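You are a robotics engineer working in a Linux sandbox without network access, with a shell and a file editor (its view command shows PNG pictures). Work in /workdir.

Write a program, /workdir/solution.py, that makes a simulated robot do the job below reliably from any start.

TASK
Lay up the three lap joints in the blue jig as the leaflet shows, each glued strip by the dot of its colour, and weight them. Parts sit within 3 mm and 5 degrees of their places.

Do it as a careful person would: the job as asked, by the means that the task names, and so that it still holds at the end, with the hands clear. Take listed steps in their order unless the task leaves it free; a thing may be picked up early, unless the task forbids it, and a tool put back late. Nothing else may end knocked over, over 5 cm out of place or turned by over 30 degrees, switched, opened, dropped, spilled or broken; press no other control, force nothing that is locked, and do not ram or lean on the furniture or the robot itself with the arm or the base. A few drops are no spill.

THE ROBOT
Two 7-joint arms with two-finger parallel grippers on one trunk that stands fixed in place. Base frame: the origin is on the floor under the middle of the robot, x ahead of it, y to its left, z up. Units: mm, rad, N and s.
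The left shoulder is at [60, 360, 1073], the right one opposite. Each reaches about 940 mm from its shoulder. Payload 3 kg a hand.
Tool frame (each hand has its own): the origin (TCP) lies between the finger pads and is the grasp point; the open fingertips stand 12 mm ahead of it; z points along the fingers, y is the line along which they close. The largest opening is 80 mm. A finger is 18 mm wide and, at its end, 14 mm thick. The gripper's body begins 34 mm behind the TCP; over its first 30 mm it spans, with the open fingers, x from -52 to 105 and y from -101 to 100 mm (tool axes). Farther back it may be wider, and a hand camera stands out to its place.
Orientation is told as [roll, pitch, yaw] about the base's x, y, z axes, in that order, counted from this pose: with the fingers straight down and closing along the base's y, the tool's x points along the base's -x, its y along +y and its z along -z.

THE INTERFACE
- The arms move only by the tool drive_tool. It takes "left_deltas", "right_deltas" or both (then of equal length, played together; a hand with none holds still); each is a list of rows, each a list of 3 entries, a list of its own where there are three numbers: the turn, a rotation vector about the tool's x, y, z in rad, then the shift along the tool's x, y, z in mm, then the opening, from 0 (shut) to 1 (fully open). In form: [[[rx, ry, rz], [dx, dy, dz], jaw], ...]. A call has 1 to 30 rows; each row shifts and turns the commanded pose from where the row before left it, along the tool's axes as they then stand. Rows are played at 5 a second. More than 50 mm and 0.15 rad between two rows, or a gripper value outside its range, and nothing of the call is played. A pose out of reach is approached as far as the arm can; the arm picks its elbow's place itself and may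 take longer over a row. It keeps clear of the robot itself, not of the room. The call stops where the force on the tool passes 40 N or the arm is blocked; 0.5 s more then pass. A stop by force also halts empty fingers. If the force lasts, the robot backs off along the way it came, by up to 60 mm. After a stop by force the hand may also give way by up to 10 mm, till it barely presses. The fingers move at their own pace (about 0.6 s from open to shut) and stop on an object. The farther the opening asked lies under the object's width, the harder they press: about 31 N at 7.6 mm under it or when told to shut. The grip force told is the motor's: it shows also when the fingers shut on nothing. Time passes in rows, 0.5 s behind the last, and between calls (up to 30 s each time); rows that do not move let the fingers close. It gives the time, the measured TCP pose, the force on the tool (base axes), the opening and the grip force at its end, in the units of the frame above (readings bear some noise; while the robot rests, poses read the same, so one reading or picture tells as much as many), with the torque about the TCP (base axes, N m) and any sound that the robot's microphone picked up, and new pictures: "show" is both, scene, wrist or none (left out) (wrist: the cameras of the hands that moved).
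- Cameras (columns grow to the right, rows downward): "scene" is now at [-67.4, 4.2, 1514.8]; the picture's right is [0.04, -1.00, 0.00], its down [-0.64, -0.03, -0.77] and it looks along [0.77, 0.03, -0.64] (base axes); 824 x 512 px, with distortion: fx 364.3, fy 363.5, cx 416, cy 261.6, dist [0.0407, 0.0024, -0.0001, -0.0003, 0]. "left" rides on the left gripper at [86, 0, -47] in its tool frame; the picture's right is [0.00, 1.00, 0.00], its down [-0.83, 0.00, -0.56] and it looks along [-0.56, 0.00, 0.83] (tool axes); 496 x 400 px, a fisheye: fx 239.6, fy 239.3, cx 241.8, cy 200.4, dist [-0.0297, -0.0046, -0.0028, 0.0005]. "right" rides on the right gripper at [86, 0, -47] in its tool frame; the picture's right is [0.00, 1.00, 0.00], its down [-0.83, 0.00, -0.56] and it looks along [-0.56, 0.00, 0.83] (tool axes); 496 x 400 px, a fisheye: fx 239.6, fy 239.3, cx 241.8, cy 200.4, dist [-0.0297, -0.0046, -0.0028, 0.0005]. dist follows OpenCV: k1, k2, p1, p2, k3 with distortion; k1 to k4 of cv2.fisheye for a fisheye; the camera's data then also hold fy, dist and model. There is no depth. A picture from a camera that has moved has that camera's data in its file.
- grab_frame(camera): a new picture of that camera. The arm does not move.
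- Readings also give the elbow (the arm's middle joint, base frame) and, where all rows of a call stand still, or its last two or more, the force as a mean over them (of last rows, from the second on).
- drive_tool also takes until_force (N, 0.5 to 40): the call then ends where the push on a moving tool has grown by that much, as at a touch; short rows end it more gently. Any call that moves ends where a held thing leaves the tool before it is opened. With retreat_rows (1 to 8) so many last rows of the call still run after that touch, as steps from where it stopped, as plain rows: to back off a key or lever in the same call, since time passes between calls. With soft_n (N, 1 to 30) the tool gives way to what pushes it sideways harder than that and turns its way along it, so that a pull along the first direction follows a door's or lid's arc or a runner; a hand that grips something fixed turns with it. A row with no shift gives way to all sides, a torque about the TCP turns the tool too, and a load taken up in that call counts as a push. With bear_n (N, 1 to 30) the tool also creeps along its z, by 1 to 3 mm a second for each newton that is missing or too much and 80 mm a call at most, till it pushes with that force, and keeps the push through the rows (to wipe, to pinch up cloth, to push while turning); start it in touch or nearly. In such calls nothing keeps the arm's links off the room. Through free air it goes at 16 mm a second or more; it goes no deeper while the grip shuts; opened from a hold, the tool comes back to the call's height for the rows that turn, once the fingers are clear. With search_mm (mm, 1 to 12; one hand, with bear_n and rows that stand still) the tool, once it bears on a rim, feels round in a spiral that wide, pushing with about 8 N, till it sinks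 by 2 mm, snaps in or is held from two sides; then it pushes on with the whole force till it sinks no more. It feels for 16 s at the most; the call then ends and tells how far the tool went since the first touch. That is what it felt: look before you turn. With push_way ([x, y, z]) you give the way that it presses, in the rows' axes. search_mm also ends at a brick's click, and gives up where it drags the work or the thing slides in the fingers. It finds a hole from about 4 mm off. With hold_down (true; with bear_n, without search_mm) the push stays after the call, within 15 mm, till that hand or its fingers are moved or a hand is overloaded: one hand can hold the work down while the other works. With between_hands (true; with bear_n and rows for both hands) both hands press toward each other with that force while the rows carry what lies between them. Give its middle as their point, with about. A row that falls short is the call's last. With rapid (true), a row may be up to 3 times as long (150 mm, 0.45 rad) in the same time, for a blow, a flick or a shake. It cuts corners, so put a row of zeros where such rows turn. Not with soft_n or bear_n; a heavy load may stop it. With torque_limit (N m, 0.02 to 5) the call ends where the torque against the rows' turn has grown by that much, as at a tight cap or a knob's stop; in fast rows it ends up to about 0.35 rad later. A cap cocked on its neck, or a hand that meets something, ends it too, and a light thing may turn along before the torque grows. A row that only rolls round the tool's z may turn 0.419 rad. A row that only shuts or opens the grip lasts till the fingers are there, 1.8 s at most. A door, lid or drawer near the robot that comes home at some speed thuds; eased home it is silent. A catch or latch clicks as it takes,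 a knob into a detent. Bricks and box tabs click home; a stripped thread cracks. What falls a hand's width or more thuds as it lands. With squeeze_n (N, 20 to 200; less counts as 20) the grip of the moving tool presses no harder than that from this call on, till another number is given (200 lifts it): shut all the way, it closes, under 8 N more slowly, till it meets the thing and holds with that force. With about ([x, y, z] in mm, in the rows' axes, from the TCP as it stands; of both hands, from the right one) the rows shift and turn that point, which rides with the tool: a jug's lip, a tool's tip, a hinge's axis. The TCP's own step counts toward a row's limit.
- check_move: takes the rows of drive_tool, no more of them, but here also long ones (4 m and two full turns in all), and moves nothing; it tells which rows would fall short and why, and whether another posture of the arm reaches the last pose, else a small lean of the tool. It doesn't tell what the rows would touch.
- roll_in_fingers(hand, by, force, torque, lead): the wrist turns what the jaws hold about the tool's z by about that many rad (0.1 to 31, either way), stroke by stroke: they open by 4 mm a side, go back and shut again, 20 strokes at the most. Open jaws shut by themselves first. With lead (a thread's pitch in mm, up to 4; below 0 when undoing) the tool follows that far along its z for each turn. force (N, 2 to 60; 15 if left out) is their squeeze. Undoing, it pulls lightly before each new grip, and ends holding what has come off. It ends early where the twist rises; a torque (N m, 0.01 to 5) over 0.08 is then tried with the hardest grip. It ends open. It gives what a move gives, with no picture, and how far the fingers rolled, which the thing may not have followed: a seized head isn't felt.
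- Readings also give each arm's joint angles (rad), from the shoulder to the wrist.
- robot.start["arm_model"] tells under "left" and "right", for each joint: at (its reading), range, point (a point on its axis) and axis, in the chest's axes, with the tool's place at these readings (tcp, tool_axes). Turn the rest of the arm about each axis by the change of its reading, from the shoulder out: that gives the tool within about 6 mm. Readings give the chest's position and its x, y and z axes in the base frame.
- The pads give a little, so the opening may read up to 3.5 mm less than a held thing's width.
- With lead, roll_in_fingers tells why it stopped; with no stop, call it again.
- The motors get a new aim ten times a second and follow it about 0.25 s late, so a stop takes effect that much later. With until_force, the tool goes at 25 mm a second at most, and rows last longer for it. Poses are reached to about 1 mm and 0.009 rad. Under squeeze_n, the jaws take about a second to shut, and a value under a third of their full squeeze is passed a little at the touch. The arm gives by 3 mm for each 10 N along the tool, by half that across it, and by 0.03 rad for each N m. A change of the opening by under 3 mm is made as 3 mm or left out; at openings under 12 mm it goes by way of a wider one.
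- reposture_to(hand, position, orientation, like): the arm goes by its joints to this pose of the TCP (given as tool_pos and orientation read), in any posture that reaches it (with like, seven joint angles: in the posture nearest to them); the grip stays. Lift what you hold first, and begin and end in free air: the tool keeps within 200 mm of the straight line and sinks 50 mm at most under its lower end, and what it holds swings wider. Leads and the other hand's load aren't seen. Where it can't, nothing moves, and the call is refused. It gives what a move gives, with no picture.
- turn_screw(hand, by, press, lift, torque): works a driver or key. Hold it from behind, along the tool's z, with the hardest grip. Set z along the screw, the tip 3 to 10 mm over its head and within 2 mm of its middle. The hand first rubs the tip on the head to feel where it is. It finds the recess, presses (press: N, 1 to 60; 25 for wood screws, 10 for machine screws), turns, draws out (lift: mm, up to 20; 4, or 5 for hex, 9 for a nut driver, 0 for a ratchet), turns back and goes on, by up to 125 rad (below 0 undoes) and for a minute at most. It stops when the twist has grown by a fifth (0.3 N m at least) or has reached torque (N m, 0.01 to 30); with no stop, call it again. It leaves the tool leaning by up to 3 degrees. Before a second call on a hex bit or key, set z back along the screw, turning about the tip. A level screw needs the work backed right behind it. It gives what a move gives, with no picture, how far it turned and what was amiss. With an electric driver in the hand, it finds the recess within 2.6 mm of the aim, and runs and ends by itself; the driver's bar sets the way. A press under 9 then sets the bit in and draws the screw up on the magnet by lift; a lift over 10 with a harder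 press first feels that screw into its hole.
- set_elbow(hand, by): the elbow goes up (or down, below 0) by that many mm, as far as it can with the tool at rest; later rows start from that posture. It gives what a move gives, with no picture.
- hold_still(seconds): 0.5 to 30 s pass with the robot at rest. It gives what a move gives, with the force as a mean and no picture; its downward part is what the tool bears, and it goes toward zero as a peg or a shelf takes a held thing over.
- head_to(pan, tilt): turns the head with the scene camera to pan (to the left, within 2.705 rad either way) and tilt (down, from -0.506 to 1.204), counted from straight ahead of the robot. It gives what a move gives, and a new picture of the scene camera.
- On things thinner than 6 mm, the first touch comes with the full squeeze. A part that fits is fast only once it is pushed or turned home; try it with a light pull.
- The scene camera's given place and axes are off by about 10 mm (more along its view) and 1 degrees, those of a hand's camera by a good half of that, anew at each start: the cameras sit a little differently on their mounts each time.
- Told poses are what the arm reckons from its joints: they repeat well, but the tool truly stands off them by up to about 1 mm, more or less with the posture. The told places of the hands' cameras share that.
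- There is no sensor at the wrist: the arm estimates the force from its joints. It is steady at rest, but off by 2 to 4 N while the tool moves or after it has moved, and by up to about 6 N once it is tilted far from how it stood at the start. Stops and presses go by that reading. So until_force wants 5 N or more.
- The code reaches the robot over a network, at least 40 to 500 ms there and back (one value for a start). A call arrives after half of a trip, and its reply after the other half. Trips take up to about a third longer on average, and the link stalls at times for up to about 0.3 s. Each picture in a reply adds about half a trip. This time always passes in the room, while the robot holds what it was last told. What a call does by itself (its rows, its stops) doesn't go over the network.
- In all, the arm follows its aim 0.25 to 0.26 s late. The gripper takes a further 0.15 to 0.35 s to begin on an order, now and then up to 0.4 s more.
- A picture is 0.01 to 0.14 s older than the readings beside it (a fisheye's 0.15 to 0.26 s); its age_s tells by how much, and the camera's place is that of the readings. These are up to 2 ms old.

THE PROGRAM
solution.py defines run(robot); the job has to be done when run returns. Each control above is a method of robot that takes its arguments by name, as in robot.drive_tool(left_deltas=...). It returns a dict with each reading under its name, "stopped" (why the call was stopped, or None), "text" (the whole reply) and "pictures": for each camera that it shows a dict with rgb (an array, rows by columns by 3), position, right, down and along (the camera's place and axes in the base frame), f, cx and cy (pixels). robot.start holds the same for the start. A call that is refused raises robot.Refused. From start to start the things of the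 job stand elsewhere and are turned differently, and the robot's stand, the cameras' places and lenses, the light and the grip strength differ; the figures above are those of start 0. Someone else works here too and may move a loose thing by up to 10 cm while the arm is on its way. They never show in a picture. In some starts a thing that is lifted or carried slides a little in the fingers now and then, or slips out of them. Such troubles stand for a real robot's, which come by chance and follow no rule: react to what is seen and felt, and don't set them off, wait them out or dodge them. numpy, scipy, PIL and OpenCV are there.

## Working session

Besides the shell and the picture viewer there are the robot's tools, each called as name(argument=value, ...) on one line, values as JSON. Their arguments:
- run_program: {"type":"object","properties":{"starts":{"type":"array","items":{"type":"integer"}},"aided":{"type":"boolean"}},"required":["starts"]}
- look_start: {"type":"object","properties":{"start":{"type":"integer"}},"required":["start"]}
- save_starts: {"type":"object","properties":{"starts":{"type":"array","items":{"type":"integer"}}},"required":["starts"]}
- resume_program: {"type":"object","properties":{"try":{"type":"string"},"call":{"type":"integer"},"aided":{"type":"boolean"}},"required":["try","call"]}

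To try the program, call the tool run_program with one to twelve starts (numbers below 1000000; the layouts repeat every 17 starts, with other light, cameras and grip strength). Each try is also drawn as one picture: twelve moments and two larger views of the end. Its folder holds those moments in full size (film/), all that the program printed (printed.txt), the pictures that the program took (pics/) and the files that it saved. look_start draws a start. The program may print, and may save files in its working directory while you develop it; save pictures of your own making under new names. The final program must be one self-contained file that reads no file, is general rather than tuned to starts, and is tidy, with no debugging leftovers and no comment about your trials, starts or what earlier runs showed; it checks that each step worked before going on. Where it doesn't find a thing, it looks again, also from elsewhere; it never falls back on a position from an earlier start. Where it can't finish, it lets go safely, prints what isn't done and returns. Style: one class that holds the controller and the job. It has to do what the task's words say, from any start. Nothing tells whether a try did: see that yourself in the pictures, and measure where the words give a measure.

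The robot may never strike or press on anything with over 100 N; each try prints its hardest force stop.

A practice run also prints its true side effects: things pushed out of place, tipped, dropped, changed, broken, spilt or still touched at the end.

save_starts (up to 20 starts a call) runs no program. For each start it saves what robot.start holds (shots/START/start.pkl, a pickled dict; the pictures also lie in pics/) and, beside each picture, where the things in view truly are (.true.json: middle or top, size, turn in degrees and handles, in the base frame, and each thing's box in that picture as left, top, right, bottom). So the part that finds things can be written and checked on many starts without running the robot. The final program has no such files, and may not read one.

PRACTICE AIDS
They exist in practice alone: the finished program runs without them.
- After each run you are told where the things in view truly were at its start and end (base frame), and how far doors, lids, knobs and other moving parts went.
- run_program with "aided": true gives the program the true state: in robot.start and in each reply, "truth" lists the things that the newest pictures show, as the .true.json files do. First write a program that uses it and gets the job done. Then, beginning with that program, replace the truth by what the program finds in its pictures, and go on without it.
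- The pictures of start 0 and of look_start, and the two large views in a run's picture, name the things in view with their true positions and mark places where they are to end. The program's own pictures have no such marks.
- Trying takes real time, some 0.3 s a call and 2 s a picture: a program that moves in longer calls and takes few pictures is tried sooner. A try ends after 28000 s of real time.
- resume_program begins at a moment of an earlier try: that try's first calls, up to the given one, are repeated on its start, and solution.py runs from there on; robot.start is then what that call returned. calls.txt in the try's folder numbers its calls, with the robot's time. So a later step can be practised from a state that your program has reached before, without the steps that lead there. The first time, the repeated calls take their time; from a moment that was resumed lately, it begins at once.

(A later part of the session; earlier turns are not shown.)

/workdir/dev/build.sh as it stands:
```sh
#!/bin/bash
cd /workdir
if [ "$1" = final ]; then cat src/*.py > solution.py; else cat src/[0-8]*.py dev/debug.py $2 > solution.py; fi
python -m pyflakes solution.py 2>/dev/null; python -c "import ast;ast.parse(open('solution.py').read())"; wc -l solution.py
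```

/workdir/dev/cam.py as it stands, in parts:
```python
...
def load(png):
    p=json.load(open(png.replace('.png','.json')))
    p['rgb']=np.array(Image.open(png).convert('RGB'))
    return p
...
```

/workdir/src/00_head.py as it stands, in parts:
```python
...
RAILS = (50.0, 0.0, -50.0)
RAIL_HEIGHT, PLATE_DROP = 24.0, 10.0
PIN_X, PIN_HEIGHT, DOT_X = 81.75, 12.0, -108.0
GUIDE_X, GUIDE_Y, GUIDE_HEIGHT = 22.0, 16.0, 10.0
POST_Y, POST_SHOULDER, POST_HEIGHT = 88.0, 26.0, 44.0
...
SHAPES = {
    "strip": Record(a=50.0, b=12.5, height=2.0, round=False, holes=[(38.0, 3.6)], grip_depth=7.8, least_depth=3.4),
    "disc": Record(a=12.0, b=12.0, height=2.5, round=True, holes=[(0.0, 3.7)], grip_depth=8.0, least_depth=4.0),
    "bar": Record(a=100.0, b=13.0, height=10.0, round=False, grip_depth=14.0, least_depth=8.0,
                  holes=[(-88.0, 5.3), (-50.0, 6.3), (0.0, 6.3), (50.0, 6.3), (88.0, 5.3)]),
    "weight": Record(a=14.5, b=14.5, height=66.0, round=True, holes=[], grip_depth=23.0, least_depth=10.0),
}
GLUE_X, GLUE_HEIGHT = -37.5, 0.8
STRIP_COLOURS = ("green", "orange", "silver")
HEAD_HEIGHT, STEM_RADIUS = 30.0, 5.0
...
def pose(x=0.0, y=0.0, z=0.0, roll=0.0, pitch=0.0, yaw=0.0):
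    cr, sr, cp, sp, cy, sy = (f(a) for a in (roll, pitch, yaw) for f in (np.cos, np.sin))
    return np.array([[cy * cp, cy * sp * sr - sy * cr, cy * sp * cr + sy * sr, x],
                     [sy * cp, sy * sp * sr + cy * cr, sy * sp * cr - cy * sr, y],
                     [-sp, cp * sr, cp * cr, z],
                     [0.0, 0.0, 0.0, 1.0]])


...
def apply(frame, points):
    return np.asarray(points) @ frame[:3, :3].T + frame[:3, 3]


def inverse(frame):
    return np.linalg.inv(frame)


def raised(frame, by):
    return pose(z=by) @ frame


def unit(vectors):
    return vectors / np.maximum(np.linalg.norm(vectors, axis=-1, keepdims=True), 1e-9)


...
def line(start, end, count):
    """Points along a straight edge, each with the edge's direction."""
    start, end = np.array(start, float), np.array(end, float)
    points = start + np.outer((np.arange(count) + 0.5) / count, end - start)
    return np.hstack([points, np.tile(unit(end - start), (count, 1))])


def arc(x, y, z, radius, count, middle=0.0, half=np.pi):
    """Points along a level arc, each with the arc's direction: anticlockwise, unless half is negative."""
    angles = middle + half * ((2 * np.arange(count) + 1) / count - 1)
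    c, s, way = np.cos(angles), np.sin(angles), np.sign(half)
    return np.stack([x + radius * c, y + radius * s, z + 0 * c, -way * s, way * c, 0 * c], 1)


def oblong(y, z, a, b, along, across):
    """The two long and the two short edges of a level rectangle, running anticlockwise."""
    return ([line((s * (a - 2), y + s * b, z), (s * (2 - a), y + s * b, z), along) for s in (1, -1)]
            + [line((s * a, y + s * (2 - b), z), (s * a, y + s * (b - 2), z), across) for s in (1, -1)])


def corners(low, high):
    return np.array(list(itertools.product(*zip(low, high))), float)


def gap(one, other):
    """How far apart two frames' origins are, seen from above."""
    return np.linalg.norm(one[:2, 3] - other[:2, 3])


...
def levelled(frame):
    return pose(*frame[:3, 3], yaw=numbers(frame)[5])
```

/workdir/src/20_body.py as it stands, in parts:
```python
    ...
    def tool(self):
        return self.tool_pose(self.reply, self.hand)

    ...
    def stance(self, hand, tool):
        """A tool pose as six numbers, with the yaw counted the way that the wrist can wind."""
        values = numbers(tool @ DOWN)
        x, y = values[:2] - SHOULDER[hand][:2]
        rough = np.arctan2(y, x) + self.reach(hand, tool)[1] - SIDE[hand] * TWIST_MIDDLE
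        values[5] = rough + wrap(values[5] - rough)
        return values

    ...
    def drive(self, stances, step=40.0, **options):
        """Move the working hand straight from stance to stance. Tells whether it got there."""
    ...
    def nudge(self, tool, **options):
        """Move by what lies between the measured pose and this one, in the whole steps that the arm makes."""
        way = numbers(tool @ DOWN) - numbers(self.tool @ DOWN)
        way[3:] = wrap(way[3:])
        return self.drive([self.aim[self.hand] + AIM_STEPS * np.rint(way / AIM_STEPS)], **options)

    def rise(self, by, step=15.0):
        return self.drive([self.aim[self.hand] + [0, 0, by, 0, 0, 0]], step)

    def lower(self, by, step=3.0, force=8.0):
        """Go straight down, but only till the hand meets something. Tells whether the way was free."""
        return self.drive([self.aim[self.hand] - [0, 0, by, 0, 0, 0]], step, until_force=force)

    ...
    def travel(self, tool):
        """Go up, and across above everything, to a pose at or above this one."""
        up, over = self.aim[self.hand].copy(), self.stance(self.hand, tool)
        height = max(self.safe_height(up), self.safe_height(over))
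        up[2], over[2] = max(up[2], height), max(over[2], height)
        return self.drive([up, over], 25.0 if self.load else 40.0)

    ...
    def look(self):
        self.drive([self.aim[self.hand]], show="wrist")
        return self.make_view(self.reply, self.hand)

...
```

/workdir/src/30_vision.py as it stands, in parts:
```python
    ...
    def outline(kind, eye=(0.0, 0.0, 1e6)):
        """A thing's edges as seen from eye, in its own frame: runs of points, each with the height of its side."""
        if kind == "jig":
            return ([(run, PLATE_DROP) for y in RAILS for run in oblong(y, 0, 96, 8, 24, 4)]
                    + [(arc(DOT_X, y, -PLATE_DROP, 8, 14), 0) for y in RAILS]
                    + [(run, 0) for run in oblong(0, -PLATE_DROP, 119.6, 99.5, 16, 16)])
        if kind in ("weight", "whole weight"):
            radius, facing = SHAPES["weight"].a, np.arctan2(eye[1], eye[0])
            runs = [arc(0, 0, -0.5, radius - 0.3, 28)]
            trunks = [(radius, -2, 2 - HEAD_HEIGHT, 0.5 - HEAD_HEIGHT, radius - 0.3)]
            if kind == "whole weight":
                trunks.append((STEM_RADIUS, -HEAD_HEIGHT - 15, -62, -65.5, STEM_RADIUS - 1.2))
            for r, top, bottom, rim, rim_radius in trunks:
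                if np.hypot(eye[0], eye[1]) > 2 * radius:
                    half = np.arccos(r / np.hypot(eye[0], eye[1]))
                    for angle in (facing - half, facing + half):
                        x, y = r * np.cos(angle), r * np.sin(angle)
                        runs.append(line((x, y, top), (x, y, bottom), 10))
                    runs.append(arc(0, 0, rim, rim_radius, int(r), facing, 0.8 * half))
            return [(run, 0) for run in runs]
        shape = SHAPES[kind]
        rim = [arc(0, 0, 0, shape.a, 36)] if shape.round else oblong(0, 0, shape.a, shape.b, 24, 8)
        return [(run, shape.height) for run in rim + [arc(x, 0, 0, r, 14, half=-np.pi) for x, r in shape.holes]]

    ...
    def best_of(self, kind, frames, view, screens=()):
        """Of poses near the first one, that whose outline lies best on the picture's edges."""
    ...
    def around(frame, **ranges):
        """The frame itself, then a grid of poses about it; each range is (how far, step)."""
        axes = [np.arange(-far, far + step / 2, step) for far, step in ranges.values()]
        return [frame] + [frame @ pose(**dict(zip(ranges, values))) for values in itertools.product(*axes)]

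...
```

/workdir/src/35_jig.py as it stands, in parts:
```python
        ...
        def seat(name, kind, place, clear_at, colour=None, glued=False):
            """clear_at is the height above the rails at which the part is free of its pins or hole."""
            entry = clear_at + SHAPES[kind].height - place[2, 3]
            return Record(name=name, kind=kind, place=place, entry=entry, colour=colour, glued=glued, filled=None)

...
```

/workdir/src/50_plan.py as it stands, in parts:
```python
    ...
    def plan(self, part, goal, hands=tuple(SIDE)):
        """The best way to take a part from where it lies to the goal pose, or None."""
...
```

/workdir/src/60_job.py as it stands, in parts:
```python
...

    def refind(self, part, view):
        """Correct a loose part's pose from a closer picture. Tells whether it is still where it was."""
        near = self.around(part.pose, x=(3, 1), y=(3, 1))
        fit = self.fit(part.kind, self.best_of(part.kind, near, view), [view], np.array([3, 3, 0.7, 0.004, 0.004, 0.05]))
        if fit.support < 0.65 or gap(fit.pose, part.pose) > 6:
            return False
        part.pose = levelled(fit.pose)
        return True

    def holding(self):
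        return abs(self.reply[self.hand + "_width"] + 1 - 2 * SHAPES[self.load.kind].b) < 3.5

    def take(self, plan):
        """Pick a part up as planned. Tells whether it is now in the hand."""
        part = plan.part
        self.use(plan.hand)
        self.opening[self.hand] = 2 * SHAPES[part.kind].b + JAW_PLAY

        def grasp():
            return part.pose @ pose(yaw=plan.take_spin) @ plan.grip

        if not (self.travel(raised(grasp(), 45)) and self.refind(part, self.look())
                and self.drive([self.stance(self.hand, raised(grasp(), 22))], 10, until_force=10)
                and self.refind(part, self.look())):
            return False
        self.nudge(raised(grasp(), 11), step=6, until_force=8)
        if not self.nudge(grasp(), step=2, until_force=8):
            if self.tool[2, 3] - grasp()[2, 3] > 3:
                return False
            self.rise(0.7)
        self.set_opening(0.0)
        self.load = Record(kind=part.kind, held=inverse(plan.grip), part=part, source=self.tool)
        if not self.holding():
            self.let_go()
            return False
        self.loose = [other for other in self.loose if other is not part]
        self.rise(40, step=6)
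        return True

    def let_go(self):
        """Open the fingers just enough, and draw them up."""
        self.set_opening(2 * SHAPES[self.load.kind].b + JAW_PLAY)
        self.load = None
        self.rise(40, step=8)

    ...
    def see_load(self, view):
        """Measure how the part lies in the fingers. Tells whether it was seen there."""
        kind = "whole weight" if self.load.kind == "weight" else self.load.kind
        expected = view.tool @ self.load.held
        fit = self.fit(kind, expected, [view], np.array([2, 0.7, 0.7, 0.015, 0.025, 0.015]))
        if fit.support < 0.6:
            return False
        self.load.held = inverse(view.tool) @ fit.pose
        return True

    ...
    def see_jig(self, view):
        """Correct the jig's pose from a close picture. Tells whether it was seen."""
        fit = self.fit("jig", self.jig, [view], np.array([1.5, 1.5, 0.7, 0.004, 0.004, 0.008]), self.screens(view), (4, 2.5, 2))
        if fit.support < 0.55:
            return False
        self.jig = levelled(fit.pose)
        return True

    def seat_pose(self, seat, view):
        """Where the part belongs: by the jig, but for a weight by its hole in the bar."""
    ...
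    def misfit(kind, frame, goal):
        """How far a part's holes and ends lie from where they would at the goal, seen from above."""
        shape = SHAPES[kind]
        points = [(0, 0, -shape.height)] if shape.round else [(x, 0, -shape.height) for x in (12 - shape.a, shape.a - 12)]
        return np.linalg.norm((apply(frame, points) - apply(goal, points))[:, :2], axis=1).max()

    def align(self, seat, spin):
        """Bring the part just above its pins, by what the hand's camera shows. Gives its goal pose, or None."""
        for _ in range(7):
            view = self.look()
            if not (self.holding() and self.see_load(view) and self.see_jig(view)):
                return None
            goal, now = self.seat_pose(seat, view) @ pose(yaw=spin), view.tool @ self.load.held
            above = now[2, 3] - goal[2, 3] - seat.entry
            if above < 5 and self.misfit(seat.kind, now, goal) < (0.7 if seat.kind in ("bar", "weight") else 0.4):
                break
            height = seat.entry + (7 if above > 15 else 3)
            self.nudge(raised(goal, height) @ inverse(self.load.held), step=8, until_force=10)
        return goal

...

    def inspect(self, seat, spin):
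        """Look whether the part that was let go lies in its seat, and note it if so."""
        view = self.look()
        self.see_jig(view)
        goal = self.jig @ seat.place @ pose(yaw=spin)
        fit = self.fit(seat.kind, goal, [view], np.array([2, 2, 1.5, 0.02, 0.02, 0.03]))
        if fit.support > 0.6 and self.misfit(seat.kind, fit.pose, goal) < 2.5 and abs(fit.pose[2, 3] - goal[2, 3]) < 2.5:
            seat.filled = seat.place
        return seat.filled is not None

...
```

View /workdir/start0/pics/000_scene.png

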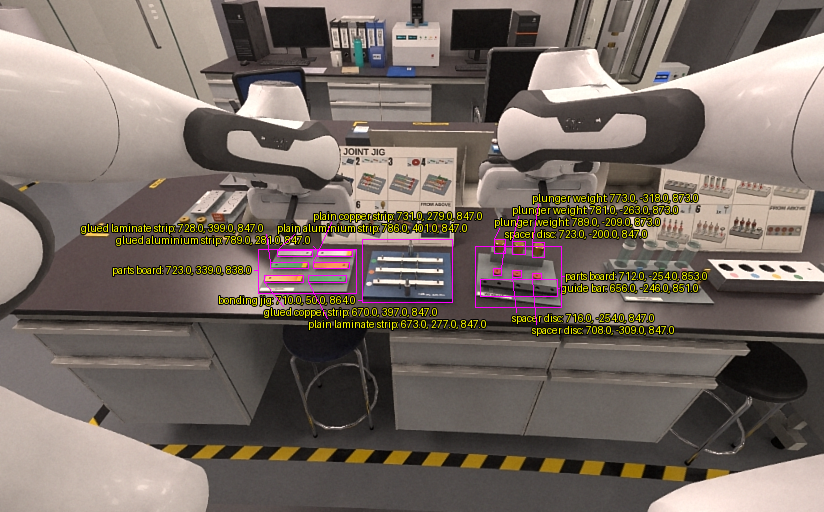

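```bash
cd /workdir && ls runs/008_start7 | head -30; grep -n "LAY disc" runs/008_start7/printed.txt; awk '/LAY disc/{c++} c>=1' runs/008_start7/printed.txt | cut -c1-190 | head -150; cat dev/mont.py
```

```text
calls.txt
film
film.png
pics
printed.txt
solution.py
v001.jpg
v001.pkl
v002.jpg
v002.pkl
v003.jpg
v003.pkl
v004.jpg
v004.pkl
v005.jpg
v005.pkl
v006.jpg
v006.pkl
v007.jpg
v007.pkl
v008.jpg
v008.pkl
v009.jpg
v009.pkl
v010.jpg
v010.pkl
v011.jpg
v011.pkl
v012.jpg
v012.pkl
215:== LAY disc of the green joint
256:== LAY disc of the orange joint
291:== LAY disc of the silver joint
== LAY disc of the green joint
  TAKE right cost 6.1 grip [0.00 0.00 4.00 | 0.0 -0.0 0.0] spins 36 174 part [681.83 -345.34 848.08 | 0.0 0.0 -0.1]
   t306.5 l [430.40 478.70 1134.80 | 0.4 -0.1 0.0] miss [ 0.4 -1.3  4.8  7.  -2.   0. ] F [1.2, 0.7, -0.4] w 79.9 sp 317  
   t310.1 r [682.10 -343.80 928.60 | 0.2 -0.1 35.9] miss [ 0.3  1.5  0.3  3.  -2.  -1.4] F [-0.1, -0.2, 0.2] w 33.3 sp 181  
    v52 fit disc [682.06 -344.67 848.02 | 0.0 0.0 -0.1] d [0.23 -0.34 -0.06 | 0.0 0.0 0.0] sup 1.00 [1. 1.]
   t314.4 r [682.10 -343.20 873.10 | 0.2 -0.3 35.8] miss [ 0.   1.5 -0.9  4.  -5.  -2.4] F [-0.4, 0.3, 0.9] w 33.3 sp 185  
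    v53 fit disc [681.75 -344.35 848.45 | 0.0 -0.0 -0.1] d [-0.31 -0.67 0.43 | 0.0 -0.0 -0.0] sup 0.99 [1. 1.]
   t316.9 r [681.90 -344.10 863.20 | 0.2 -0.3 35.8] miss [  0.2   1.7  -1.    7.  -10.   -2.8] F [1.9, 0.5, 0.4] w 33.3 sp 186  
   t318.9 r [682.00 -343.70 852.60 | 0.1 0.2 35.8] miss [ 0.4  2.4 -0.8  9.  -6.  -5.1] F [-0.1, -2.1, 1.3] w 33.3 sp 184  
   t320.3 r [682.00 -343.50 852.80 | -0.3 0.5 35.8] miss [ 0.4  2.6 -0.6  2.  -1.  -5.1] F [-0.2, -1.0, 1.3] w 22.6 sp 184  
   t322.6 r [681.30 -344.40 892.40 | -0.3 0.5 35.8] miss [-0.3  1.7 -1.   2.  -1.  -5.1] F [0.6, 0.1, -1.5] w 22.6 sp 184  
  taken
   t326.2 r [761.20 -79.10 929.40 | -0.1 -0.3 83.8] miss [ 0.7  1.7  0.8 -2.  -5.  -6.6] F [0.4, -0.7, -0.7] w 22.6 sp 50  
      truth spacer disc [761.0, -80.0, 924.0] -47.0 1 [922.0, 926.0]
    v54 fit disc [760.50 -79.67 925.65 | 0.4 -1.1 83.8] d [-0.56 0.55 0.15 | 0.5 -0.7 0.0] sup 0.95 [0.9 1. ]
    v54 fit jig [709.18 -0.49 854.42 | 0.1 -0.0 -89.8] d [1.26 -1.04 0.00 | 0.1 -0.0 -0.0] sup 0.99 13
   t330.2 r [759.40 -81.90 879.20 | -0.2 0.6 84.3] miss [-0.   1.2  0.3  4.3 -8.4 -5.5] F [0.7, 0.3, 0.5] w 22.6 sp 54  
      truth spacer disc [760.0, -82.0, 875.0] -47.0 1 [873.0, 876.0]
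    v55 fit disc [758.65 -83.57 876.72 | 0.2 -3.4 84.3] d [-1.73 -0.01 0.66 | -0.1 -3.4 -0.0] sup 0.67 [0.9 0.4]
    v55 fit jig [709.19 -0.65 854.78 | -0.0 0.0 -89.8] d [0.16 0.01 0.37 | -0.0 0.0 -0.0] sup 1.00 13
   t332.5 r [760.70 -79.60 875.20 | -0.6 4.2 84.2] miss [ 0.5  2.   0.9  1.6 -5.3 -4.7] F [0.3, -0.5, 1.2] w 22.6 sp 47  
      truth spacer disc [761.0, -81.0, 870.0] -47.0 4 [867.0, 873.0]
    v56 fit disc [759.78 -82.15 872.25 | -0.1 -0.9 84.2] d [-0.48 -0.08 0.29 | 0.1 -1.1 0.0] sup 0.68 [0.9 0.4]
    v56 fit jig [709.17 -0.69 854.69 | -0.0 0.0 -89.8] d [0.04 -0.02 -0.09 | -0.0 0.0 -0.0] sup 0.97 12
      misfit 0.42 [0.18 -0.35 15.06 | -0.1 -0.9 0.1]
   t334.8 r [759.70 -79.10 875.50 | -0.7 5.0 84.2] miss [-0.2  2.6  1.3 -1.9 -8.3 -4.7] F [0.6, -0.6, 0.2] w 22.6 sp 47  
      truth spacer disc [760.0, -81.0, 870.0] -47.0 5 [867.0, 873.0]
    v57 fit disc [758.78 -83.02 872.61 | -0.1 -0.2 84.2] d [-0.46 0.25 0.02 | 0.1 -0.0 -0.0] sup 0.70 [1.  0.4]
    v57 fit jig [709.11 -0.70 854.72 | -0.1 -0.0 -89.8] d [0.00 -0.06 0.03 | -0.1 -0.0 0.0] sup 0.99 12
      misfit 0.92 [-0.78 0.51 15.39 | -0.1 -0.2 0.0]
   t337.1 r [760.30 -78.80 874.70 | -0.3 5.4 84.2] miss [-0.1  2.2  0.9  3.8 -4.5 -4.7] F [1.5, 0.3, -0.8] w 22.6 sp 44  
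      truth spacer disc [760.0, -81.0, 870.0] -47.0 5 [867.0, 873.0]
    v58 fit disc [759.38 -82.61 872.25 | 0.4 0.2 84.2] d [-0.38 -0.06 0.01 | 0.0 0.0 -0.0] sup 0.68 [0.9 0.4]
    v58 fit jig [709.07 -0.78 854.70 | -0.0 0.0 -89.8] d [0.08 -0.04 -0.02 | -0.0 0.0 -0.0] sup 0.98 12
      misfit 0.24 [-0.22 -0.10 15.06 | 0.4 0.2 -0.0]
   t341.3 r [760.30 -79.20 861.50 | -0.3 5.3 84.2] miss [0. 0. 0. 0. 0. 0.] F [0.6, 0.0, 1.1] w 22.6 sp 45 NOT THERE stopped in row 11 (right hand): the force on the tool changed by as much 
   t342.8 r [760.30 -79.20 861.50 | -0.3 5.3 84.2] miss [0. 0. 0. 0. 0. 0.] F [0.7, 0.1, 0.8] w 33.3 sp 45  
   t344.8 r [760.00 -79.40 901.30 | -0.3 5.3 84.2] miss [-0.3 -0.2 -0.2  0.   0.   0. ] F [0.8, 0.4, -0.5] w 33.3 sp 44  
    v59 fit jig [709.26 -0.67 854.53 | 0.0 0.0 -89.9] d [-0.11 0.19 -0.17 | 0.0 0.0 -0.0] sup 0.95 13
    v59 fit disc [759.67 -80.91 857.03 | 0.3 0.2 84.1] d [1.41 -0.09 0.00 | 0.3 0.2 0.0] sup 0.78 [0.9 0.6]
      misfit 1.40 [1.41 -0.09 0.00 | 0.3 0.2 0.0]
== LAY disc of the orange joint
  TAKE right cost 4.6 grip [0.00 0.00 4.00 | 0.0 -0.0 0.0] spins 318 174 part [690.65 -234.79 847.92 | 0.0 0.0 0.1]
   t351.9 r [691.40 -234.80 929.20 | 0.2 0.2 -42.0] miss [ 0.8 -0.  -0.   3.   3.  -2.5] F [0.4, 0.1, 1.0] w 33.3 sp 160  
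    v60 fit disc [690.80 -236.27 847.80 | 0.0 0.0 0.1] d [0.15 -0.47 -0.12 | 0.0 0.0 0.0] sup 1.00 [1. 1.]
   t356.2 r [691.40 -236.90 873.90 | 0.2 0.1 -41.8] miss [ 0.6 -0.6  0.1  3.   2.   1.5] F [1.1, -0.2, 1.5] w 33.3 sp 164  
    v61 fit disc [691.11 -236.49 847.82 | -0.0 -0.0 0.1] d [0.31 -0.23 0.02 | -0.0 -0.0 -0.0] sup 1.00 [1. 1.]
   t358.7 r [690.50 -236.00 862.50 | -0.2 -0.2 -41.8] miss [ 0.1 -0.  -0.   0.  -1.   2.9] F [0.2, -0.5, -0.2] w 33.3 sp 165  
   t360.7 r [691.30 -236.60 851.80 | 0.2 0.1 -41.8] miss [ 0.3 -0.1 -0.   3.   1.   3.4] F [0.6, -0.8, -0.1] w 33.3 sp 164  
   t362.2 r [691.40 -236.60 852.00 | 0.2 0.1 -41.8] miss [ 0.4 -0.1  0.2  3.   1.   3.4] F [0.6, -0.9, -0.1] w 22.6 sp 164  
   t364.4 r [690.90 -236.60 891.70 | 0.2 0.1 -41.8] miss [-0.1 -0.1 -0.1  3.   1.   3.4] F [0.8, 0.1, -2.5] w 22.6 sp 164  
  taken
   t369.1 r [708.90 -82.50 928.20 | 0.1 0.2 84.3] miss [-0.5 -0.1 -0.1  2.   4.   2.7] F [1.5, -2.2, 1.0] w 22.6 sp 98  
      truth spacer disc [709.0, -84.0, 924.0] 31.0 1 [922.0, 925.0]
    v62 fit disc [708.78 -82.00 924.58 | 0.2 -1.3 84.1] d [0.58 0.27 0.88 | 0.1 -1.4 0.0] sup 0.91 [0.9 0.9]
    v62 fit jig [709.04 -0.17 854.60 | 0.0 0.0 -89.8] d [-0.50 -0.22 0.07 | 0.0 0.0 0.1] sup 1.00 13
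   t373.1 r [709.70 -82.20 879.70 | -0.4 1.0 84.6] miss [-0.3  0.1 -0.1 -2.8 -5.6  6.5] F [1.1, -0.6, 0.1] w 22.6 sp 100  
      truth spacer disc [710.0, -84.0, 876.0] 32.0 2 [874.0, 878.0]
    v63 fit disc [709.58 -82.49 876.95 | -0.1 -0.4 84.6] d [-0.82 -0.16 0.19 | 0.1 0.1 0.0] sup 0.89 [0.9 0.9]
    v63 fit jig [708.99 -0.24 854.47 | 0.0 0.1 -89.7] d [0.07 -0.05 -0.13 | 0.0 0.1 0.0] sup 0.98 11
   t375.4 r [709.80 -82.10 874.70 | -0.4 1.5 84.1] miss [-0.1 -0.4 -0.1 -5.3 -3.1  3.8] F [0.1, 0.6, -0.3] w 22.6 sp 99  
      truth spacer disc [710.0, -84.0, 871.0] 31.0 2 [869.0, 872.0]
    v64 fit disc [709.43 -83.22 871.90 | 0.6 0.1 84.1] d [-0.84 0.24 0.15 | 0.3 -0.0 0.0] sup 0.91 [0.9 0.9]
    v64 fit jig [708.66 -0.63 854.39 | 0.0 -0.0 -89.7] d [0.39 -0.34 -0.08 | 0.0 -0.0 -0.0] sup 0.99 10
      misfit 0.91 [-0.79 -0.48 15.02 | 0.6 0.1 -0.1]
   t377.6 r [709.60 -80.80 874.50 | -0.8 1.4 84.1] miss [ 0.2  0.1 -0.3 -1.6 -3.4  1.7] F [-0.3, 1.2, 0.6] w 22.6 sp 100  
      truth spacer disc [710.0, -82.0, 870.0] 31.0 2 [868.0, 872.0]
    v65 fit disc [709.44 -82.07 872.13 | 0.2 -1.0 84.2] d [-0.12 -0.39 0.43 | 0.3 -1.0 0.0] sup 0.72 [0.8 0.6]
    v65 fit jig [708.97 -0.49 854.54 | 0.0 -0.0 -89.7] d [-0.14 0.31 0.15 | 0.0 -0.0 0.0] sup 1.00 10
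      misfit 0.22 [0.17 -0.06 15.09 | 0.2 -1.0 -0.1]
   t382.1 r [709.70 -80.60 860.00 | -0.8 1.3 84.1] miss [ 0.3  0.3  2.8 -1.6 -4.4  1.7] F [-0.7, 1.2, 6.7] w 22.6 sp 100  
   t383.8 r [709.70 -80.60 859.90 | -0.7 1.4 84.1] miss [ 0.3  0.3  2.7 -0.6 -3.4  0.7] F [0.6, -0.6, 1.4] w 32.6 sp 100  
   t385.8 r [709.80 -82.00 897.40 | -0.7 1.4 84.0] miss [ 0.4 -1.1  0.2 -0.6 -3.4 -0.3] F [0.9, -0.2, -1.0] w 32.6 sp 100  
    v66 fit jig [709.15 -0.13 854.28 | -0.0 0.1 -89.7] d [-0.37 0.18 -0.26 | -0.0 0.1 -0.0] sup 0.96 11
    v66 fit disc [709.69 -81.18 856.62 | 0.2 0.3 84.3] d [0.71 -0.09 -0.17 | 0.2 0.3 0.0] sup 0.89 [1.  0.8]
      misfit 0.70 [0.71 -0.09 -0.17 | 0.2 0.3 0.0]
== LAY disc of the silver joint
  TAKE right cost 6.9 grip [-1.39 0.00 5.38 | 0.0 -10.0 0.0] spins 6 180 part [686.20 -290.08 848.26 | 0.0 0.0 0.1]
   t391.6 r [686.20 -291.20 929.40 | 0.1 -9.8 6.4] miss [ 1.4 -1.  -0.3  2.   3.5  6.1] F [1.4, 0.7, -0.1] w 32.6 sp 209  
    v67 fit disc [686.38 -290.13 848.21 | 0.0 0.0 0.1] d [0.17 -0.05 -0.05 | 0.0 0.0 0.0] sup 1.00 [1. 1.]
   t395.9 r [686.70 -290.90 875.50 | 0.2 -9.9 6.3] miss [ 1.7 -0.6 -0.1  4.   1.5  4.1] F [0.7, 0.6, 0.5] w 32.6 sp 211  
    v68 fit disc [687.22 -290.04 848.45 | 0.0 -0.0 0.1] d [-0.15 0.09 0.23 | 0.0 -0.0 -0.0] sup 0.99 [1. 1.]
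   t398.4 r [685.90 -290.20 865.00 | -0.2 -10.1 6.0] miss [ 1.8 -0.6 -0.4  1.   0.1  3.2] F [0.9, 0.9, 1.5] w 32.6 sp 212  
   t400.4 r [685.90 -290.40 853.90 | -0.2 -10.1 6.0] miss [ 1.8 -0.9 -0.3 -2.  -1.4  2.3] F [1.3, -0.1, 0.3] w 32.6 sp 212  
   t401.8 r [685.90 -290.40 854.10 | -0.2 -10.1 6.0] miss [ 1.8 -0.9 -0.1 -2.  -1.4  2.3] F [1.2, -0.2, 0.2] w 22.6 sp 212  
   t404.1 r [684.90 -290.10 893.20 | -0.2 -10.1 6.0] miss [ 0.8 -0.6 -1.  -2.  -1.4  2.3] F [1.6, 0.3, -1.4] w 22.6 sp 213  
  taken
   t407.7 r [660.50 -84.10 930.00 | -0.2 -9.9 90.5] miss [ 1.  -0.6  0.3 -4.   1.5  4.6] F [1.9, -0.9, -1.0] w 22.6 sp 158  
      truth spacer disc [661.0, -84.0, 923.0] -11.0 1 [922.0, 925.0]
    v69 fit disc [660.03 -81.78 924.29 | -0.2 -0.7 90.3] d [1.13 0.67 0.07 | -0.1 -0.6 -0.0] sup 0.97 [0.9 1. ]
    v69 fit jig [709.29 -0.17 854.39 | -0.0 0.1 -89.8] d [0.05 0.14 0.11 | -0.0 0.1 -0.1] sup 0.95 12
   t411.7 r [659.80 -84.90 881.50 | 0.0 -9.4 90.3] miss [ 0.7 -1.1  0.2 -3.1 -1.2  2.3] F [0.4, -0.3, -1.3] w 22.6 sp 161  
      truth spacer disc [660.0, -85.0, 875.0] -11.0 1 [873.0, 877.0]
    v70 fit disc [659.22 -82.47 875.70 | -0.1 -0.2 90.3] d [-0.05 -0.10 -0.27 | -0.0 -0.1 -0.0] sup 0.96 [1.  0.9]
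    v70 fit jig [709.12 -0.46 854.43 | 0.1 0.1 -89.7] d [0.28 -0.17 0.04 | 0.1 0.1 0.1] sup 0.93 12
   t414.2 r [660.40 -84.80 878.20 | 0.5 -9.0 90.2] miss [ 1.  -1.1  0.6  4.2  1.8  0.7] F [0.3, -0.6, -0.3] w 22.6 sp 158  
      truth spacer disc [660.0, -84.0, 871.0] -11.0 1 [869.0, 873.0]
    v71 fit disc [659.90 -81.75 871.58 | 0.4 -0.1 90.3] d [0.27 -0.33 0.10 | -0.0 -0.4 -0.0] sup 0.93 [0.9 0.9]
    v71 fit jig [709.17 -0.55 854.66 | 0.1 0.1 -89.7] d [0.09 0.05 0.23 | 0.1 0.1 -0.0] sup 0.95 11
      misfit 0.85 [0.78 -0.35 14.42 | 0.4 -0.1 -0.0]
   t416.5 r [660.10 -85.70 878.20 | 0.0 -9.0 90.3] miss [ 1.1 -1.2  0.   2.1  0.2  1.5] F [0.7, -0.3, -0.4] w 22.6 sp 160  
      truth spacer disc [660.0, -85.0, 872.0] -11.0 1 [870.0, 874.0]
    v72 fit disc [659.77 -82.86 872.52 | -0.1 -0.2 90.3] d [0.09 0.08 -0.15 | 0.0 -0.1 -0.0] sup 0.93 [0.9 0.9]
    v72 fit jig [709.12 -0.46 854.56 | 0.1 0.1 -89.7] d [-0.08 -0.04 -0.10 | 0.1 0.1 -0.0] sup 0.93 12
      misfit 0.49 [-0.42 -0.26 15.47 | -0.1 -0.2 0.0]
   t418.8 r [659.20 -84.50 876.90 | 0.0 -9.0 90.3] miss [ 0.4 -0.4 -0.8  0.3 -3.8  2.3] F [1.2, -0.6, 0.8] w 22.6 sp 160  
      truth spacer disc [659.0, -84.0, 871.0] -11.0 1 [869.0, 873.0]
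    v73 fit disc [658.85 -81.28 871.45 | -0.1 -0.3 90.3] d [0.48 0.11 0.12 | 0.0 -0.0 -0.0] sup 0.96 [1.  0.9]
    v73 fit jig [709.19 -0.36 854.68 | 0.1 0.1 -89.7] d [-0.10 0.07 0.13 | 0.1 0.1 0.0] sup 0.93 11
      misfit 1.33 [1.09 0.76 14.27 | -0.1 -0.3 0.0]
   t421.1 r [660.50 -85.30 878.10 | 0.0 -8.5 90.3] miss [ 0.9 -0.2 -0.3 -1.4  0.4  2.6] F [0.7, -0.8, -0.1] w 22.6 sp 159  
      truth spacer disc [660.0, -85.0, 872.0] -11.0 2 [870.0, 874.0]
    v74 fit disc [659.88 -82.48 872.21 | -0.1 0.3 90.3] d [-0.14 0.07 -0.11 | -0.0 0.1 -0.0] sup 0.95 [1.  0.9]
    v74 fit jig [709.17 -0.46 854.41 | 0.1 0.2 -89.7] d [0.10 -0.02 -0.27 | 0.1 0.2 -0.0] sup 0.97 11
      misfit 0.31 [-0.02 -0.30 15.30 | -0.1 0.3 0.0]
   t424.6 r [661.00 -85.10 873.20 | 0.0 -8.5 90.3] miss [0. 0. 0. 0. 0. 0.] F [0.9, -0.5, -0.4] w 22.6 sp 158 NOT THERE stopped in row 8 (right hand): the force on the tool changed by as muc
   t426.1 r [660.20 -86.00 881.30 | 0.0 -8.5 90.3] miss [-0.8 -0.9 -0.3  0.   0.   0. ] F [0.9, -0.3, -1.9] w 22.6 sp 159  
      truth spacer disc [660.0, -86.0, 875.0] -11.0 2 [873.0, 877.0]
    v75 fit disc [659.66 -82.92 875.38 | -0.1 0.3 90.3] d [-0.04 -0.08 -0.03 | 0.0 -0.0 -0.0] sup 0.95 [1.  0.9]
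    v75 fit jig [709.19 -0.38 854.45 | 0.1 0.1 -89.7] d [-0.08 0.02 0.04 | 0.1 0.1 -0.0] sup 0.95 12
   t428.4 r [660.00 -85.00 878.00 | 0.0 -9.0 90.3] miss [-0.9 -0.4 -0.2 -1.  -4.1  0.4] F [1.3, 0.0, -0.3] w 22.6 sp 160  
      truth spacer disc [660.0, -85.0, 871.0] -11.0 1 [870.0, 873.0]
    v76 fit disc [659.57 -82.38 871.86 | -0.0 -0.3 90.3] d [-0.21 0.09 -0.14 | 0.0 -0.1 -0.0] sup 0.95 [1.  0.9]
    v76 fit jig [709.04 -0.51 854.33 | 0.1 0.1 -89.7] d [0.13 -0.15 -0.12 | 0.1 0.1 0.0] sup 0.95 12
      misfit 0.19 [0.13 -0.12 15.03 | -0.0 -0.3 0.0]
   t431.9 r [660.60 -84.80 872.80 | 0.0 -9.0 90.3] miss [0. 0. 0. 0. 0. 0.] F [0.3, -1.0, 0.5] w 22.6 sp 159 NOT THERE stopped in row 7 (right hand): the force on the tool changed by as much
   t433.3 r [660.10 -85.50 881.30 | 0.0 -9.0 90.3] miss [-0.5 -0.7 -0.4  0.   0.   0. ] F [2.4, -0.9, -1.1] w 22.6 sp 160  
      truth spacer disc [660.0, -85.0, 875.0] -11.0 1 [873.0, 877.0]
    v77 fit disc [659.68 -82.22 875.48 | -0.1 -0.3 90.3] d [0.36 -0.11 0.01 | -0.0 0.1 -0.0] sup 0.96 [1.  0.9]
    v77 fit jig [709.22 -0.47 854.50 | 0.2 0.1 -89.7] d [-0.04 0.18 0.17 | 0.2 0.1 -0.0] sup 0.95 12
   t435.6 r [660.10 -85.10 878.60 | 0.0 -8.5 90.3] miss [-0.4 -0.1  0.4 -1.2  4.6  0.9] F [1.8, -0.3, -0.2] w 22.6 sp 159  
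      truth spacer disc [660.0, -85.0, 872.0] -11.0 2 [870.0, 874.0]
    v78 fit disc [659.82 -82.03 872.69 | -0.2 0.5 90.3] d [0.14 -0.14 0.04 | -0.1 0.2 0.0] sup 0.93 [0.9 0.9]
    v78 fit jig [709.24 -0.29 854.50 | 0.1 0.1 -89.7] d [-0.18 0.02 0.00 | 0.1 0.1 0.0] sup 0.97 11
      misfit 0.30 [0.26 -0.17 15.69 | -0.2 0.5 0.0]
   t439.2 r [660.60 -85.10 872.90 | 0.0 -8.5 90.3] miss [0. 0. 0. 0. 0. 0.] F [1.0, -0.4, 0.0] w 22.6 sp 159 NOT THERE stopped in row 8 (right hand): the force on the tool changed by as much
   t440.7 r [660.40 -85.20 881.70 | 0.0 -8.5 90.2] miss [-0.2 -0.1 -0.1  0.   0.  -2. ] F [0.4, -0.4, -2.0] w 22.6 sp 159  
      truth spacer disc [660.0, -85.0, 875.0] -11.0 2 [873.0, 877.0]
    v79 fit disc [659.87 -82.10 875.87 | -0.2 0.4 90.3] d [-0.16 0.15 -0.02 | 0.0 -0.1 -0.0] sup 0.95 [1.  0.9]
    v79 fit jig [709.10 -0.49 854.59 | 0.1 0.1 -89.7] d [0.20 -0.14 0.09 | 0.1 0.1 0.0] sup 0.89 12
   t442.9 r [660.30 -85.80 878.10 | 0.5 -9.0 90.2] miss [ 0.  -0.2  0.1  6.3 -2.1 -0.8] F [1.3, -1.1, -0.8] w 22.6 sp 158  
      truth spacer disc [660.0, -86.0, 872.0] -11.0 1 [870.0, 873.0]
    v80 fit disc [659.24 -82.65 872.24 | 0.4 -0.3 90.3] d [-0.00 -0.03 0.04 | 0.1 -0.2 0.0] sup 0.96 [1.  0.9]
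    v80 fit jig [709.06 -0.49 854.56 | 0.1 0.1 -89.7] d [-0.01 -0.04 -0.03 | 0.1 0.1 -0.0] sup 0.97 11
      misfit 0.30 [-0.14 0.25 15.18 | 0.4 -0.3 0.0]
   t446.4 r [660.00 -85.60 872.90 | 0.5 -9.0 90.2] miss [0. 0. 0. 0. 0. 0.] F [2.7, -0.8, 1.6] w 22.6 sp 158 NOT THERE stopped in row 7 (right hand): the force on the tool changed by as much
   t447.8 r [660.10 -85.50 881.80 | 0.5 -9.0 90.2] miss [ 0.1  0.1 -0.   0.   0.   0. ] F [1.4, -1.0, -1.4] w 22.6 sp 158  
Stopped: the disc of the silver joint could not be placed.
Not done: disc of the silver joint, plain green strip, plain orange strip, plain silver strip, guide bar, weight on the green joint, weight on the orange joint, weight on the silver joint
import sys,cv2,numpy as np
run=sys.argv[1]; crop=None; ids=[]; cols=2; sc=1
for a in sys.argv[2:]:
    if a.startswith('c='): crop=[int(x) for x in a[2:].split(',')]
    elif a.startswith('n='): cols=int(a[2:])
    elif a.startswith('s='): sc=float(a[2:])
    else: ids.append(int(a))
ims=[cv2.imread(f'/workdir/runs/{run}/v{i:03d}.jpg') for i in ids]
if crop: ims=[cv2.putText(i[crop[1]:crop[3],crop[0]:crop[2]].copy(),str(k),(5,20),0,.6,(0,255,255),1) for i,k in zip(ims,ids)]
ims=[cv2.resize(i,None,fx=sc,fy=sc,interpolation=cv2.INTER_CUBIC if sc>1 else cv2.INTER_AREA) for i in ims]
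while len(ims)%cols: ims.append(ims[0]*0)
cv2.imwrite('/workdir/dev/a.png',np.vstack([np.hstack(ims[i:i+cols]) for i in range(0,len(ims),cols)]))
```

```bash
cd /workdir && python - <<'EOF'
import re
def sub(path, old, new):
    s=open(path).read(); assert s.count(old)==1,(path,old,s.count(old)); open(path,'w').write(s.replace(old,new))
sub('src/00_head.py','RAIL_HEIGHT, PLATE_DROP = 24.0, 10.0','RAIL_HEIGHT, PLATE_DROP = 24.0, 9.5')
sub('src/00_head.py','PIN_X, PIN_HEIGHT, DOT_X = 81.75, 12.0, -108.0','PIN_X, PIN_HEIGHT, DOT_X = 81.6, 12.0, -108.2')
sub('src/00_head.py','GLUE_X, GLUE_HEIGHT = -37.5, 0.8','GLUE_X, GLUE_HEIGHT = -37.5, 1.3')
sub('src/00_head.py','''def corners(low, high):''','''def trunk(x, y, radius, top, foot, bevel, eye, count):
    """What shows of an upright cylinder's wall from eye: its two sides and the near part of its foot."""
    distance, facing = np.hypot(eye[0] - x, eye[1] - y), np.arctan2(eye[1] - y, eye[0] - x)
    half = np.arccos(radius / max(distance, 1.2 * radius))
    sides = [(x + radius * np.cos(angle), y + radius * np.sin(angle)) for angle in (facing - half, facing + half)]
    return ([line((*side, top), (*side, foot + 1 + 2 * bevel), count) for side in sides]
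            + [arc(x, y, foot, radius - bevel, int(4 + 0.7 * radius), facing, 0.75 * half)])


def corners(low, high):''')
s=open('src/30_vision.py').read()
a=s.index('        if kind == "jig":\n            return ([(run, PLATE_DROP)'); b=s.index('        shape = SHAPES[kind]\n        rim = ')
s=s[:a]+'''        if kind == "jig":
            pegs = [trunk(x, y, 2.6, 6, 0, 0, eye, 3) for x in (PIN_X, -PIN_X) for y in RAILS]
            pegs += [trunk(0, y, 7.9, POST_SHOULDER - 2, -PLATE_DROP, 0, eye, 3) for y in (POST_Y, -POST_Y)]
            return ([(run, PLATE_DROP) for y in RAILS for run in oblong(y, 0, 96.2, 8.1, 24, 4)]
                    + [(arc(DOT_X, y, -PLATE_DROP, 8, 14), 0) for y in RAILS]
                    + [(run, 0) for run in oblong(0, -PLATE_DROP - 1, 119.6, 99.3, 16, 16)]
                    + [(np.vstack(peg), 0) for peg in pegs])
        if kind in ("weight", "whole weight"):
            radius = SHAPES["weight"].a
            runs = [arc(0, 0, -0.5, radius - 0.3, 28)]
            if np.hypot(eye[0], eye[1]) > 2 * radius:
                runs += trunk(0, 0, radius, -2, 0.5 - HEAD_HEIGHT, 0.3, eye, 10)
                if kind == "whole weight":
                    runs += trunk(0, 0, STEM_RADIUS, -HEAD_HEIGHT - 15, -65.5, 1.2, eye, 10)
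            return [(run, 0) for run in runs]
'''+s[b:]
open('src/30_vision.py','w').write(s)

s=open('src/60_job.py').read()
a=s.index('    def refind('); b=s.index('    def holding(')
s=s[:a]+'''    def refind(self, part, views):
        """Correct a loose part's pose from closer pictures. Tells whether it is still where it was."""
        start = self.best_of(part.kind, self.around(part.pose, x=(3, 1), y=(3, 1)), views[-1])
        fit = self.fit(part.kind, start, views, np.array([3, 3, 0.8, 0.004, 0.004, 0.05]), reaches=(4, 2.5, 2))
        if fit.support < 0.7 or gap(fit.pose, part.pose) > 6:
            return False
        part.pose = levelled(fit.pose)
        return True

'''+s[b:]
s=s.replace('''        if not (self.travel(raised(grasp(), 45)) and self.refind(part, self.look())
                and self.drive([self.stance(self.hand, raised(grasp(), 22))], 10, until_force=10)
                and self.refind(part, self.look())):
            return False
''','''        if not self.travel(raised(grasp(), 45)):
            return False
        views = [self.look()]
        if not (self.refind(part, views) and self.nudge(raised(grasp(), 22), step=10, until_force=10)
                and self.refind(part, views + [self.look()])):
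            return False
''')
s=s.replace('''        self.load = Record(kind=part.kind, held=inverse(plan.grip), part=part, source=self.tool)
''','''        # The fingers centre the part between them and square it, but do not move it along their pads.
        x, _, z = apply(inverse(self.tool), part.pose[:3, 3])
        held = inverse(plan.grip)
        held[[0, 2], 3] = x, z
        self.load = Record(kind=part.kind, gripped=held, held=held, part=part, source=self.tool)
''')
s=s.replace('''        expected = view.tool @ self.load.held
        fit = self.fit(kind, expected, [view], np.array([2, 0.7, 0.7, 0.015, 0.025, 0.015]))
''','''        spread = (0.3, 0.4, 0.4, 0.006, 0.008, 0.001) if kind == "disc" else (1, 0.6, 0.6, 0.015, 0.025, 0.015)
        fit = self.fit(kind, view.tool @ self.load.gripped, [view], np.array(spread), reaches=(4, 2.5, 2))
''')
a=s.index('    def align('); b=s.index('    def inspect(')
s=s[:a]+'''    def align(self, seat, spin, shift):
        """Bring the part just above its pins, by what the hand's camera shows. Gives its goal pose, or None."""
        for _ in range(6):
            view = self.look()
            if not (self.holding() and self.see_load(view) and self.see_jig(view)):
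                return None
            goal, now = self.seat_pose(seat, view) @ pose(yaw=spin), view.tool @ self.load.held
            goal[:2, 3] += shift * unit(view.tool[:2, 0])
            above = now[2, 3] - goal[2, 3] - seat.entry
            if above < 5 and self.misfit(seat.kind, now, goal) < 0.75:
                break
            height = seat.entry + (7 if above > 15 else 3)
            self.nudge(raised(goal, height) @ inverse(self.load.held), step=8, until_force=10)
        return goal

    def put(self, seat, spin):
        """Carry the part to its seat and lower it home. Tells whether it was let go there."""
        self.travel(raised(self.jig @ seat.place @ pose(yaw=spin), seat.entry + 15) @ inverse(self.load.held))
        # The camera judges least well along its view, so a part that meets a pin is tried nearer and farther.
        for shift in (0, 1.5, -1.5, 3, -3, 0):
            goal = self.align(seat, spin, shift)
            if goal is None:
                return False
            self.lower((self.tool @ self.load.held)[2, 3] - goal[2, 3] + 2.5, step=1.5, force=7)
            if (self.tool @ self.load.held)[2, 3] - goal[2, 3] < 2.5:
                self.let_go()
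                return True
            self.rise(goal[2, 3] + seat.entry + 4 - (self.tool @ self.load.held)[2, 3], step=4)
        return False

'''+s[b:]
open('src/60_job.py','w').write(s)
EOF
dev/build.sh; python - <<'EOF'
import json,glob
for f in glob.glob('/workdir/shots/7/pics/*scene*.true.json'):
    for t in json.load(open(f)): print(t)
EOF
```

```text
1069 solution.py
time_s
things
```

run_program(starts=[7], aided=true)

```text
start 7: the program ran to its end; ended at 585 s after 276 calls; force stops 0; side effects: none; picture: runs/010_start7/film.png
truly, at the start (base frame, mm): bonding jig middle [710.0, 0.0, 864.0], turned -90.0 degrees; glued aluminium strip middle [767.0, 233.0, 847.0], turned -98.0 degrees; spacer disc middle [691.0, -235.0, 847.0], turned -95.0 degrees; plain aluminium strip middle [783.0, 351.0, 847.0], turned -98.0 degrees; plunger weight middle [757.0, -241.0, 873.0], turned -95.0 degrees; glued copper strip middle [668.0, 367.0, 847.0], turned -98.0 degrees; spacer disc middle [686.0, -290.0, 847.0], turned -95.0 degrees; plain copper strip middle [709.0, 241.0, 847.0], turned -98.0 degrees; plunger weight middle [752.0, -295.0, 873.0], turned -95.0 degrees; glued laminate strip middle [725.0, 359.0, 847.0], turned -98.0 degrees; spacer disc middle [682.0, -345.0, 847.0], turned -95.0 degrees; plain laminate strip middle [652.0, 248.0, 847.0], turned -98.0 degrees; plunger weight middle [747.0, -350.0, 873.0], turned -95.0 degrees; guide bar middle [626.0, -285.0, 851.0], turned -95.0 degrees; parts board middle [682.0, -290.0, 853.0], turned -95.0 degrees; parts board middle [711.0, 301.0, 838.0], turned -98.0 degrees
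truly, at the end (base frame, mm): bonding jig middle [710.0, 0.0, 864.0], turned -90.0 degrees; glued aluminium strip middle [660.0, 44.0, 855.0], turned -90.0 degrees; plain aluminium strip middle [660.0, -43.0, 858.0], turned -90.0 degrees; plunger weight middle [709.0, -1.0, 892.0], turned -108.0 degrees; glued copper strip middle [710.0, 44.0, 855.0], turned -90.0 degrees; plain copper strip middle [710.0, -43.0, 858.0], turned -90.0 degrees; plunger weight middle [759.0, -1.0, 892.0], turned -72.0 degrees; glued laminate strip middle [760.0, 44.0, 855.0], turned -90.0 degrees; plain laminate strip middle [760.0, -44.0, 858.0], turned -90.0 degrees; plunger weight middle [659.0, -1.0, 892.0], turned -96.0 degrees; guide bar middle [710.0, -1.0, 885.0], turned -180.0 degrees; small dumbbell middle [675.0, -599.0, 875.0], turned -90.0 degrees; small dumbbell middle [675.0, -653.0, 875.0], turned -90.0 degrees; small dumbbell middle [675.0, -707.0, 875.0], turned -90.0 degrees; ageing tube middle [754.0, -599.0, 888.0], turned -90.0 degrees; parts board middle [682.0, -289.0, 853.0], turned -95.0 degrees
truly, parts that move: second island drawer slides from 0 (shut) to 360 (open) mm: 0 at the start, 0 to 0 on the way, 0 at the end
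t561.0 r [658.20 -0.50 990.60 | -0.2 0.3 42.2] miss [-0.8 -0.4  0.5 -4.   5.   4.6] F [1.1, -0.9, -2.2] w 28.5 sp 96  
      truth plunger weight [658.0, 0.0, 968.0] -96.0 0 [935.0, 1001.0]
    v92 fit whole weight [657.97 -0.13 1001.51 | -0.0 -0.3 41.7] d [-0.34 0.07 0.03 | 0.0 -0.6 0.0] sup 0.87 [0.6 0.9 1.  1.  0.9]
    v92 fit jig [709.52 -0.31 854.09 | 0.0 -0.1 -90.1] d [0.43 0.23 -0.20 | 0.0 -0.1 -0.0] sup 0.98 10
    v92 fit bar [709.11 -0.58 889.95 | -0.0 -0.0 0.0] d [-0.41 -0.27 -0.14 | -0.0 -0.0 0.2] sup 0.96 [1.  1.  1.  0.9 0.9]
   t564.6 r [659.20 -1.80 952.80 | 0.2 0.7 41.7] miss [-0.8 -0.7  0.7  3.   3.3 -3.4] F [0.2, -1.1, -1.2] w 28.5 sp 100  
      truth plunger weight [659.0, -1.0, 930.0] -96.0 1 [897.0, 964.0]
    v93 fit whole weight [659.08 -1.41 963.73 | 0.1 -0.8 41.7] d [-0.40 0.27 0.05 | -0.1 -1.5 0.0] sup 0.64 [0.8 0.9 0.5 1.  0. ]
    v93 fit jig [709.63 -0.22 854.34 | 0.1 -0.1 -90.1] d [-0.09 0.11 0.24 | 0.1 -0.1 0.0] sup 0.96 9
    v93 fit bar [708.97 -0.27 890.32 | 0.0 -0.0 0.4] d [-0.66 -0.05 -0.02 | 0.0 -0.0 0.5] sup 0.94 [0.8 1.  1.  0.9 1. ]
   t566.9 r [659.10 -0.60 948.80 | -0.1 1.7 41.7] miss [-0.9 -0.5  0.7 -2.   2.8 -3.4] F [1.3, -0.6, -2.0] w 28.5 sp 97  
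      truth plunger weight [659.0, -1.0, 926.0] -96.0 2 [893.0, 960.0]
    v94 fit whole weight [659.20 0.00 959.73 | -0.2 0.5 41.7] d [-0.25 0.30 0.16 | -0.1 -1.3 -0.0] sup 0.61 [0.8 0.8 0.5 1.  0. ]
    v94 fit jig [709.55 0.17 854.28 | 0.0 -0.1 -90.1] d [-0.39 -0.08 -0.05 | 0.0 -0.1 -0.0] sup 0.97 6
    v94 fit bar [709.02 -0.18 890.18 | 0.0 -0.0 0.2] d [-0.53 -0.35 -0.11 | 0.0 -0.0 0.4] sup 0.87 [0.9 0.9 1.  0.7 0.9]
      misfit 0.25 [0.39 0.17 34.95 | -0.2 0.5 -0.1]
   t574.0 r [658.70 -1.00 914.60 | -0.1 1.5 41.7] miss [-1.3 -0.9  3.9 -2.  -0.2 -3.4] F [3.5, 1.8, 3.1] w 28.5 sp 102  
   t575.9 r [658.80 -1.00 914.90 | -0.1 1.5 41.7] miss [-1.2 -0.9  4.2 -2.  -0.2 -3.4] F [2.0, -0.6, 0.7] w 38.5 sp 102  
   t578.0 r [658.70 -1.20 951.30 | -0.1 1.5 41.7] miss [-1.3 -1.1  0.6 -2.  -0.2 -3.4] F [0.5, 0.3, -1.1] w 38.5 sp 98  
    v95 fit jig [709.59 -0.10 854.18 | 0.0 -0.1 -90.3] d [0.27 0.04 -0.10 | 0.0 -0.1 -0.1] sup 0.98 12
    v95 fit weight [659.27 -0.64 924.89 | 0.7 0.6 41.7] d [-0.75 -0.35 0.20 | 0.7 0.6 -0.0] sup 0.81 [0.7 0.8 0.8 0.9]
      misfit 1.57 [-0.75 -0.35 0.20 | 0.7 0.6 -0.0]
The three lap joints are laid up and weighted.
   t584.6 r [429.30 -480.50 1132.10 | -0.2 0.1 0.1] miss [-0.7 -0.5  2.1 -4.   2.   2. ] F [2.0, -0.3, 0.0] w 79.5 sp 318
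```

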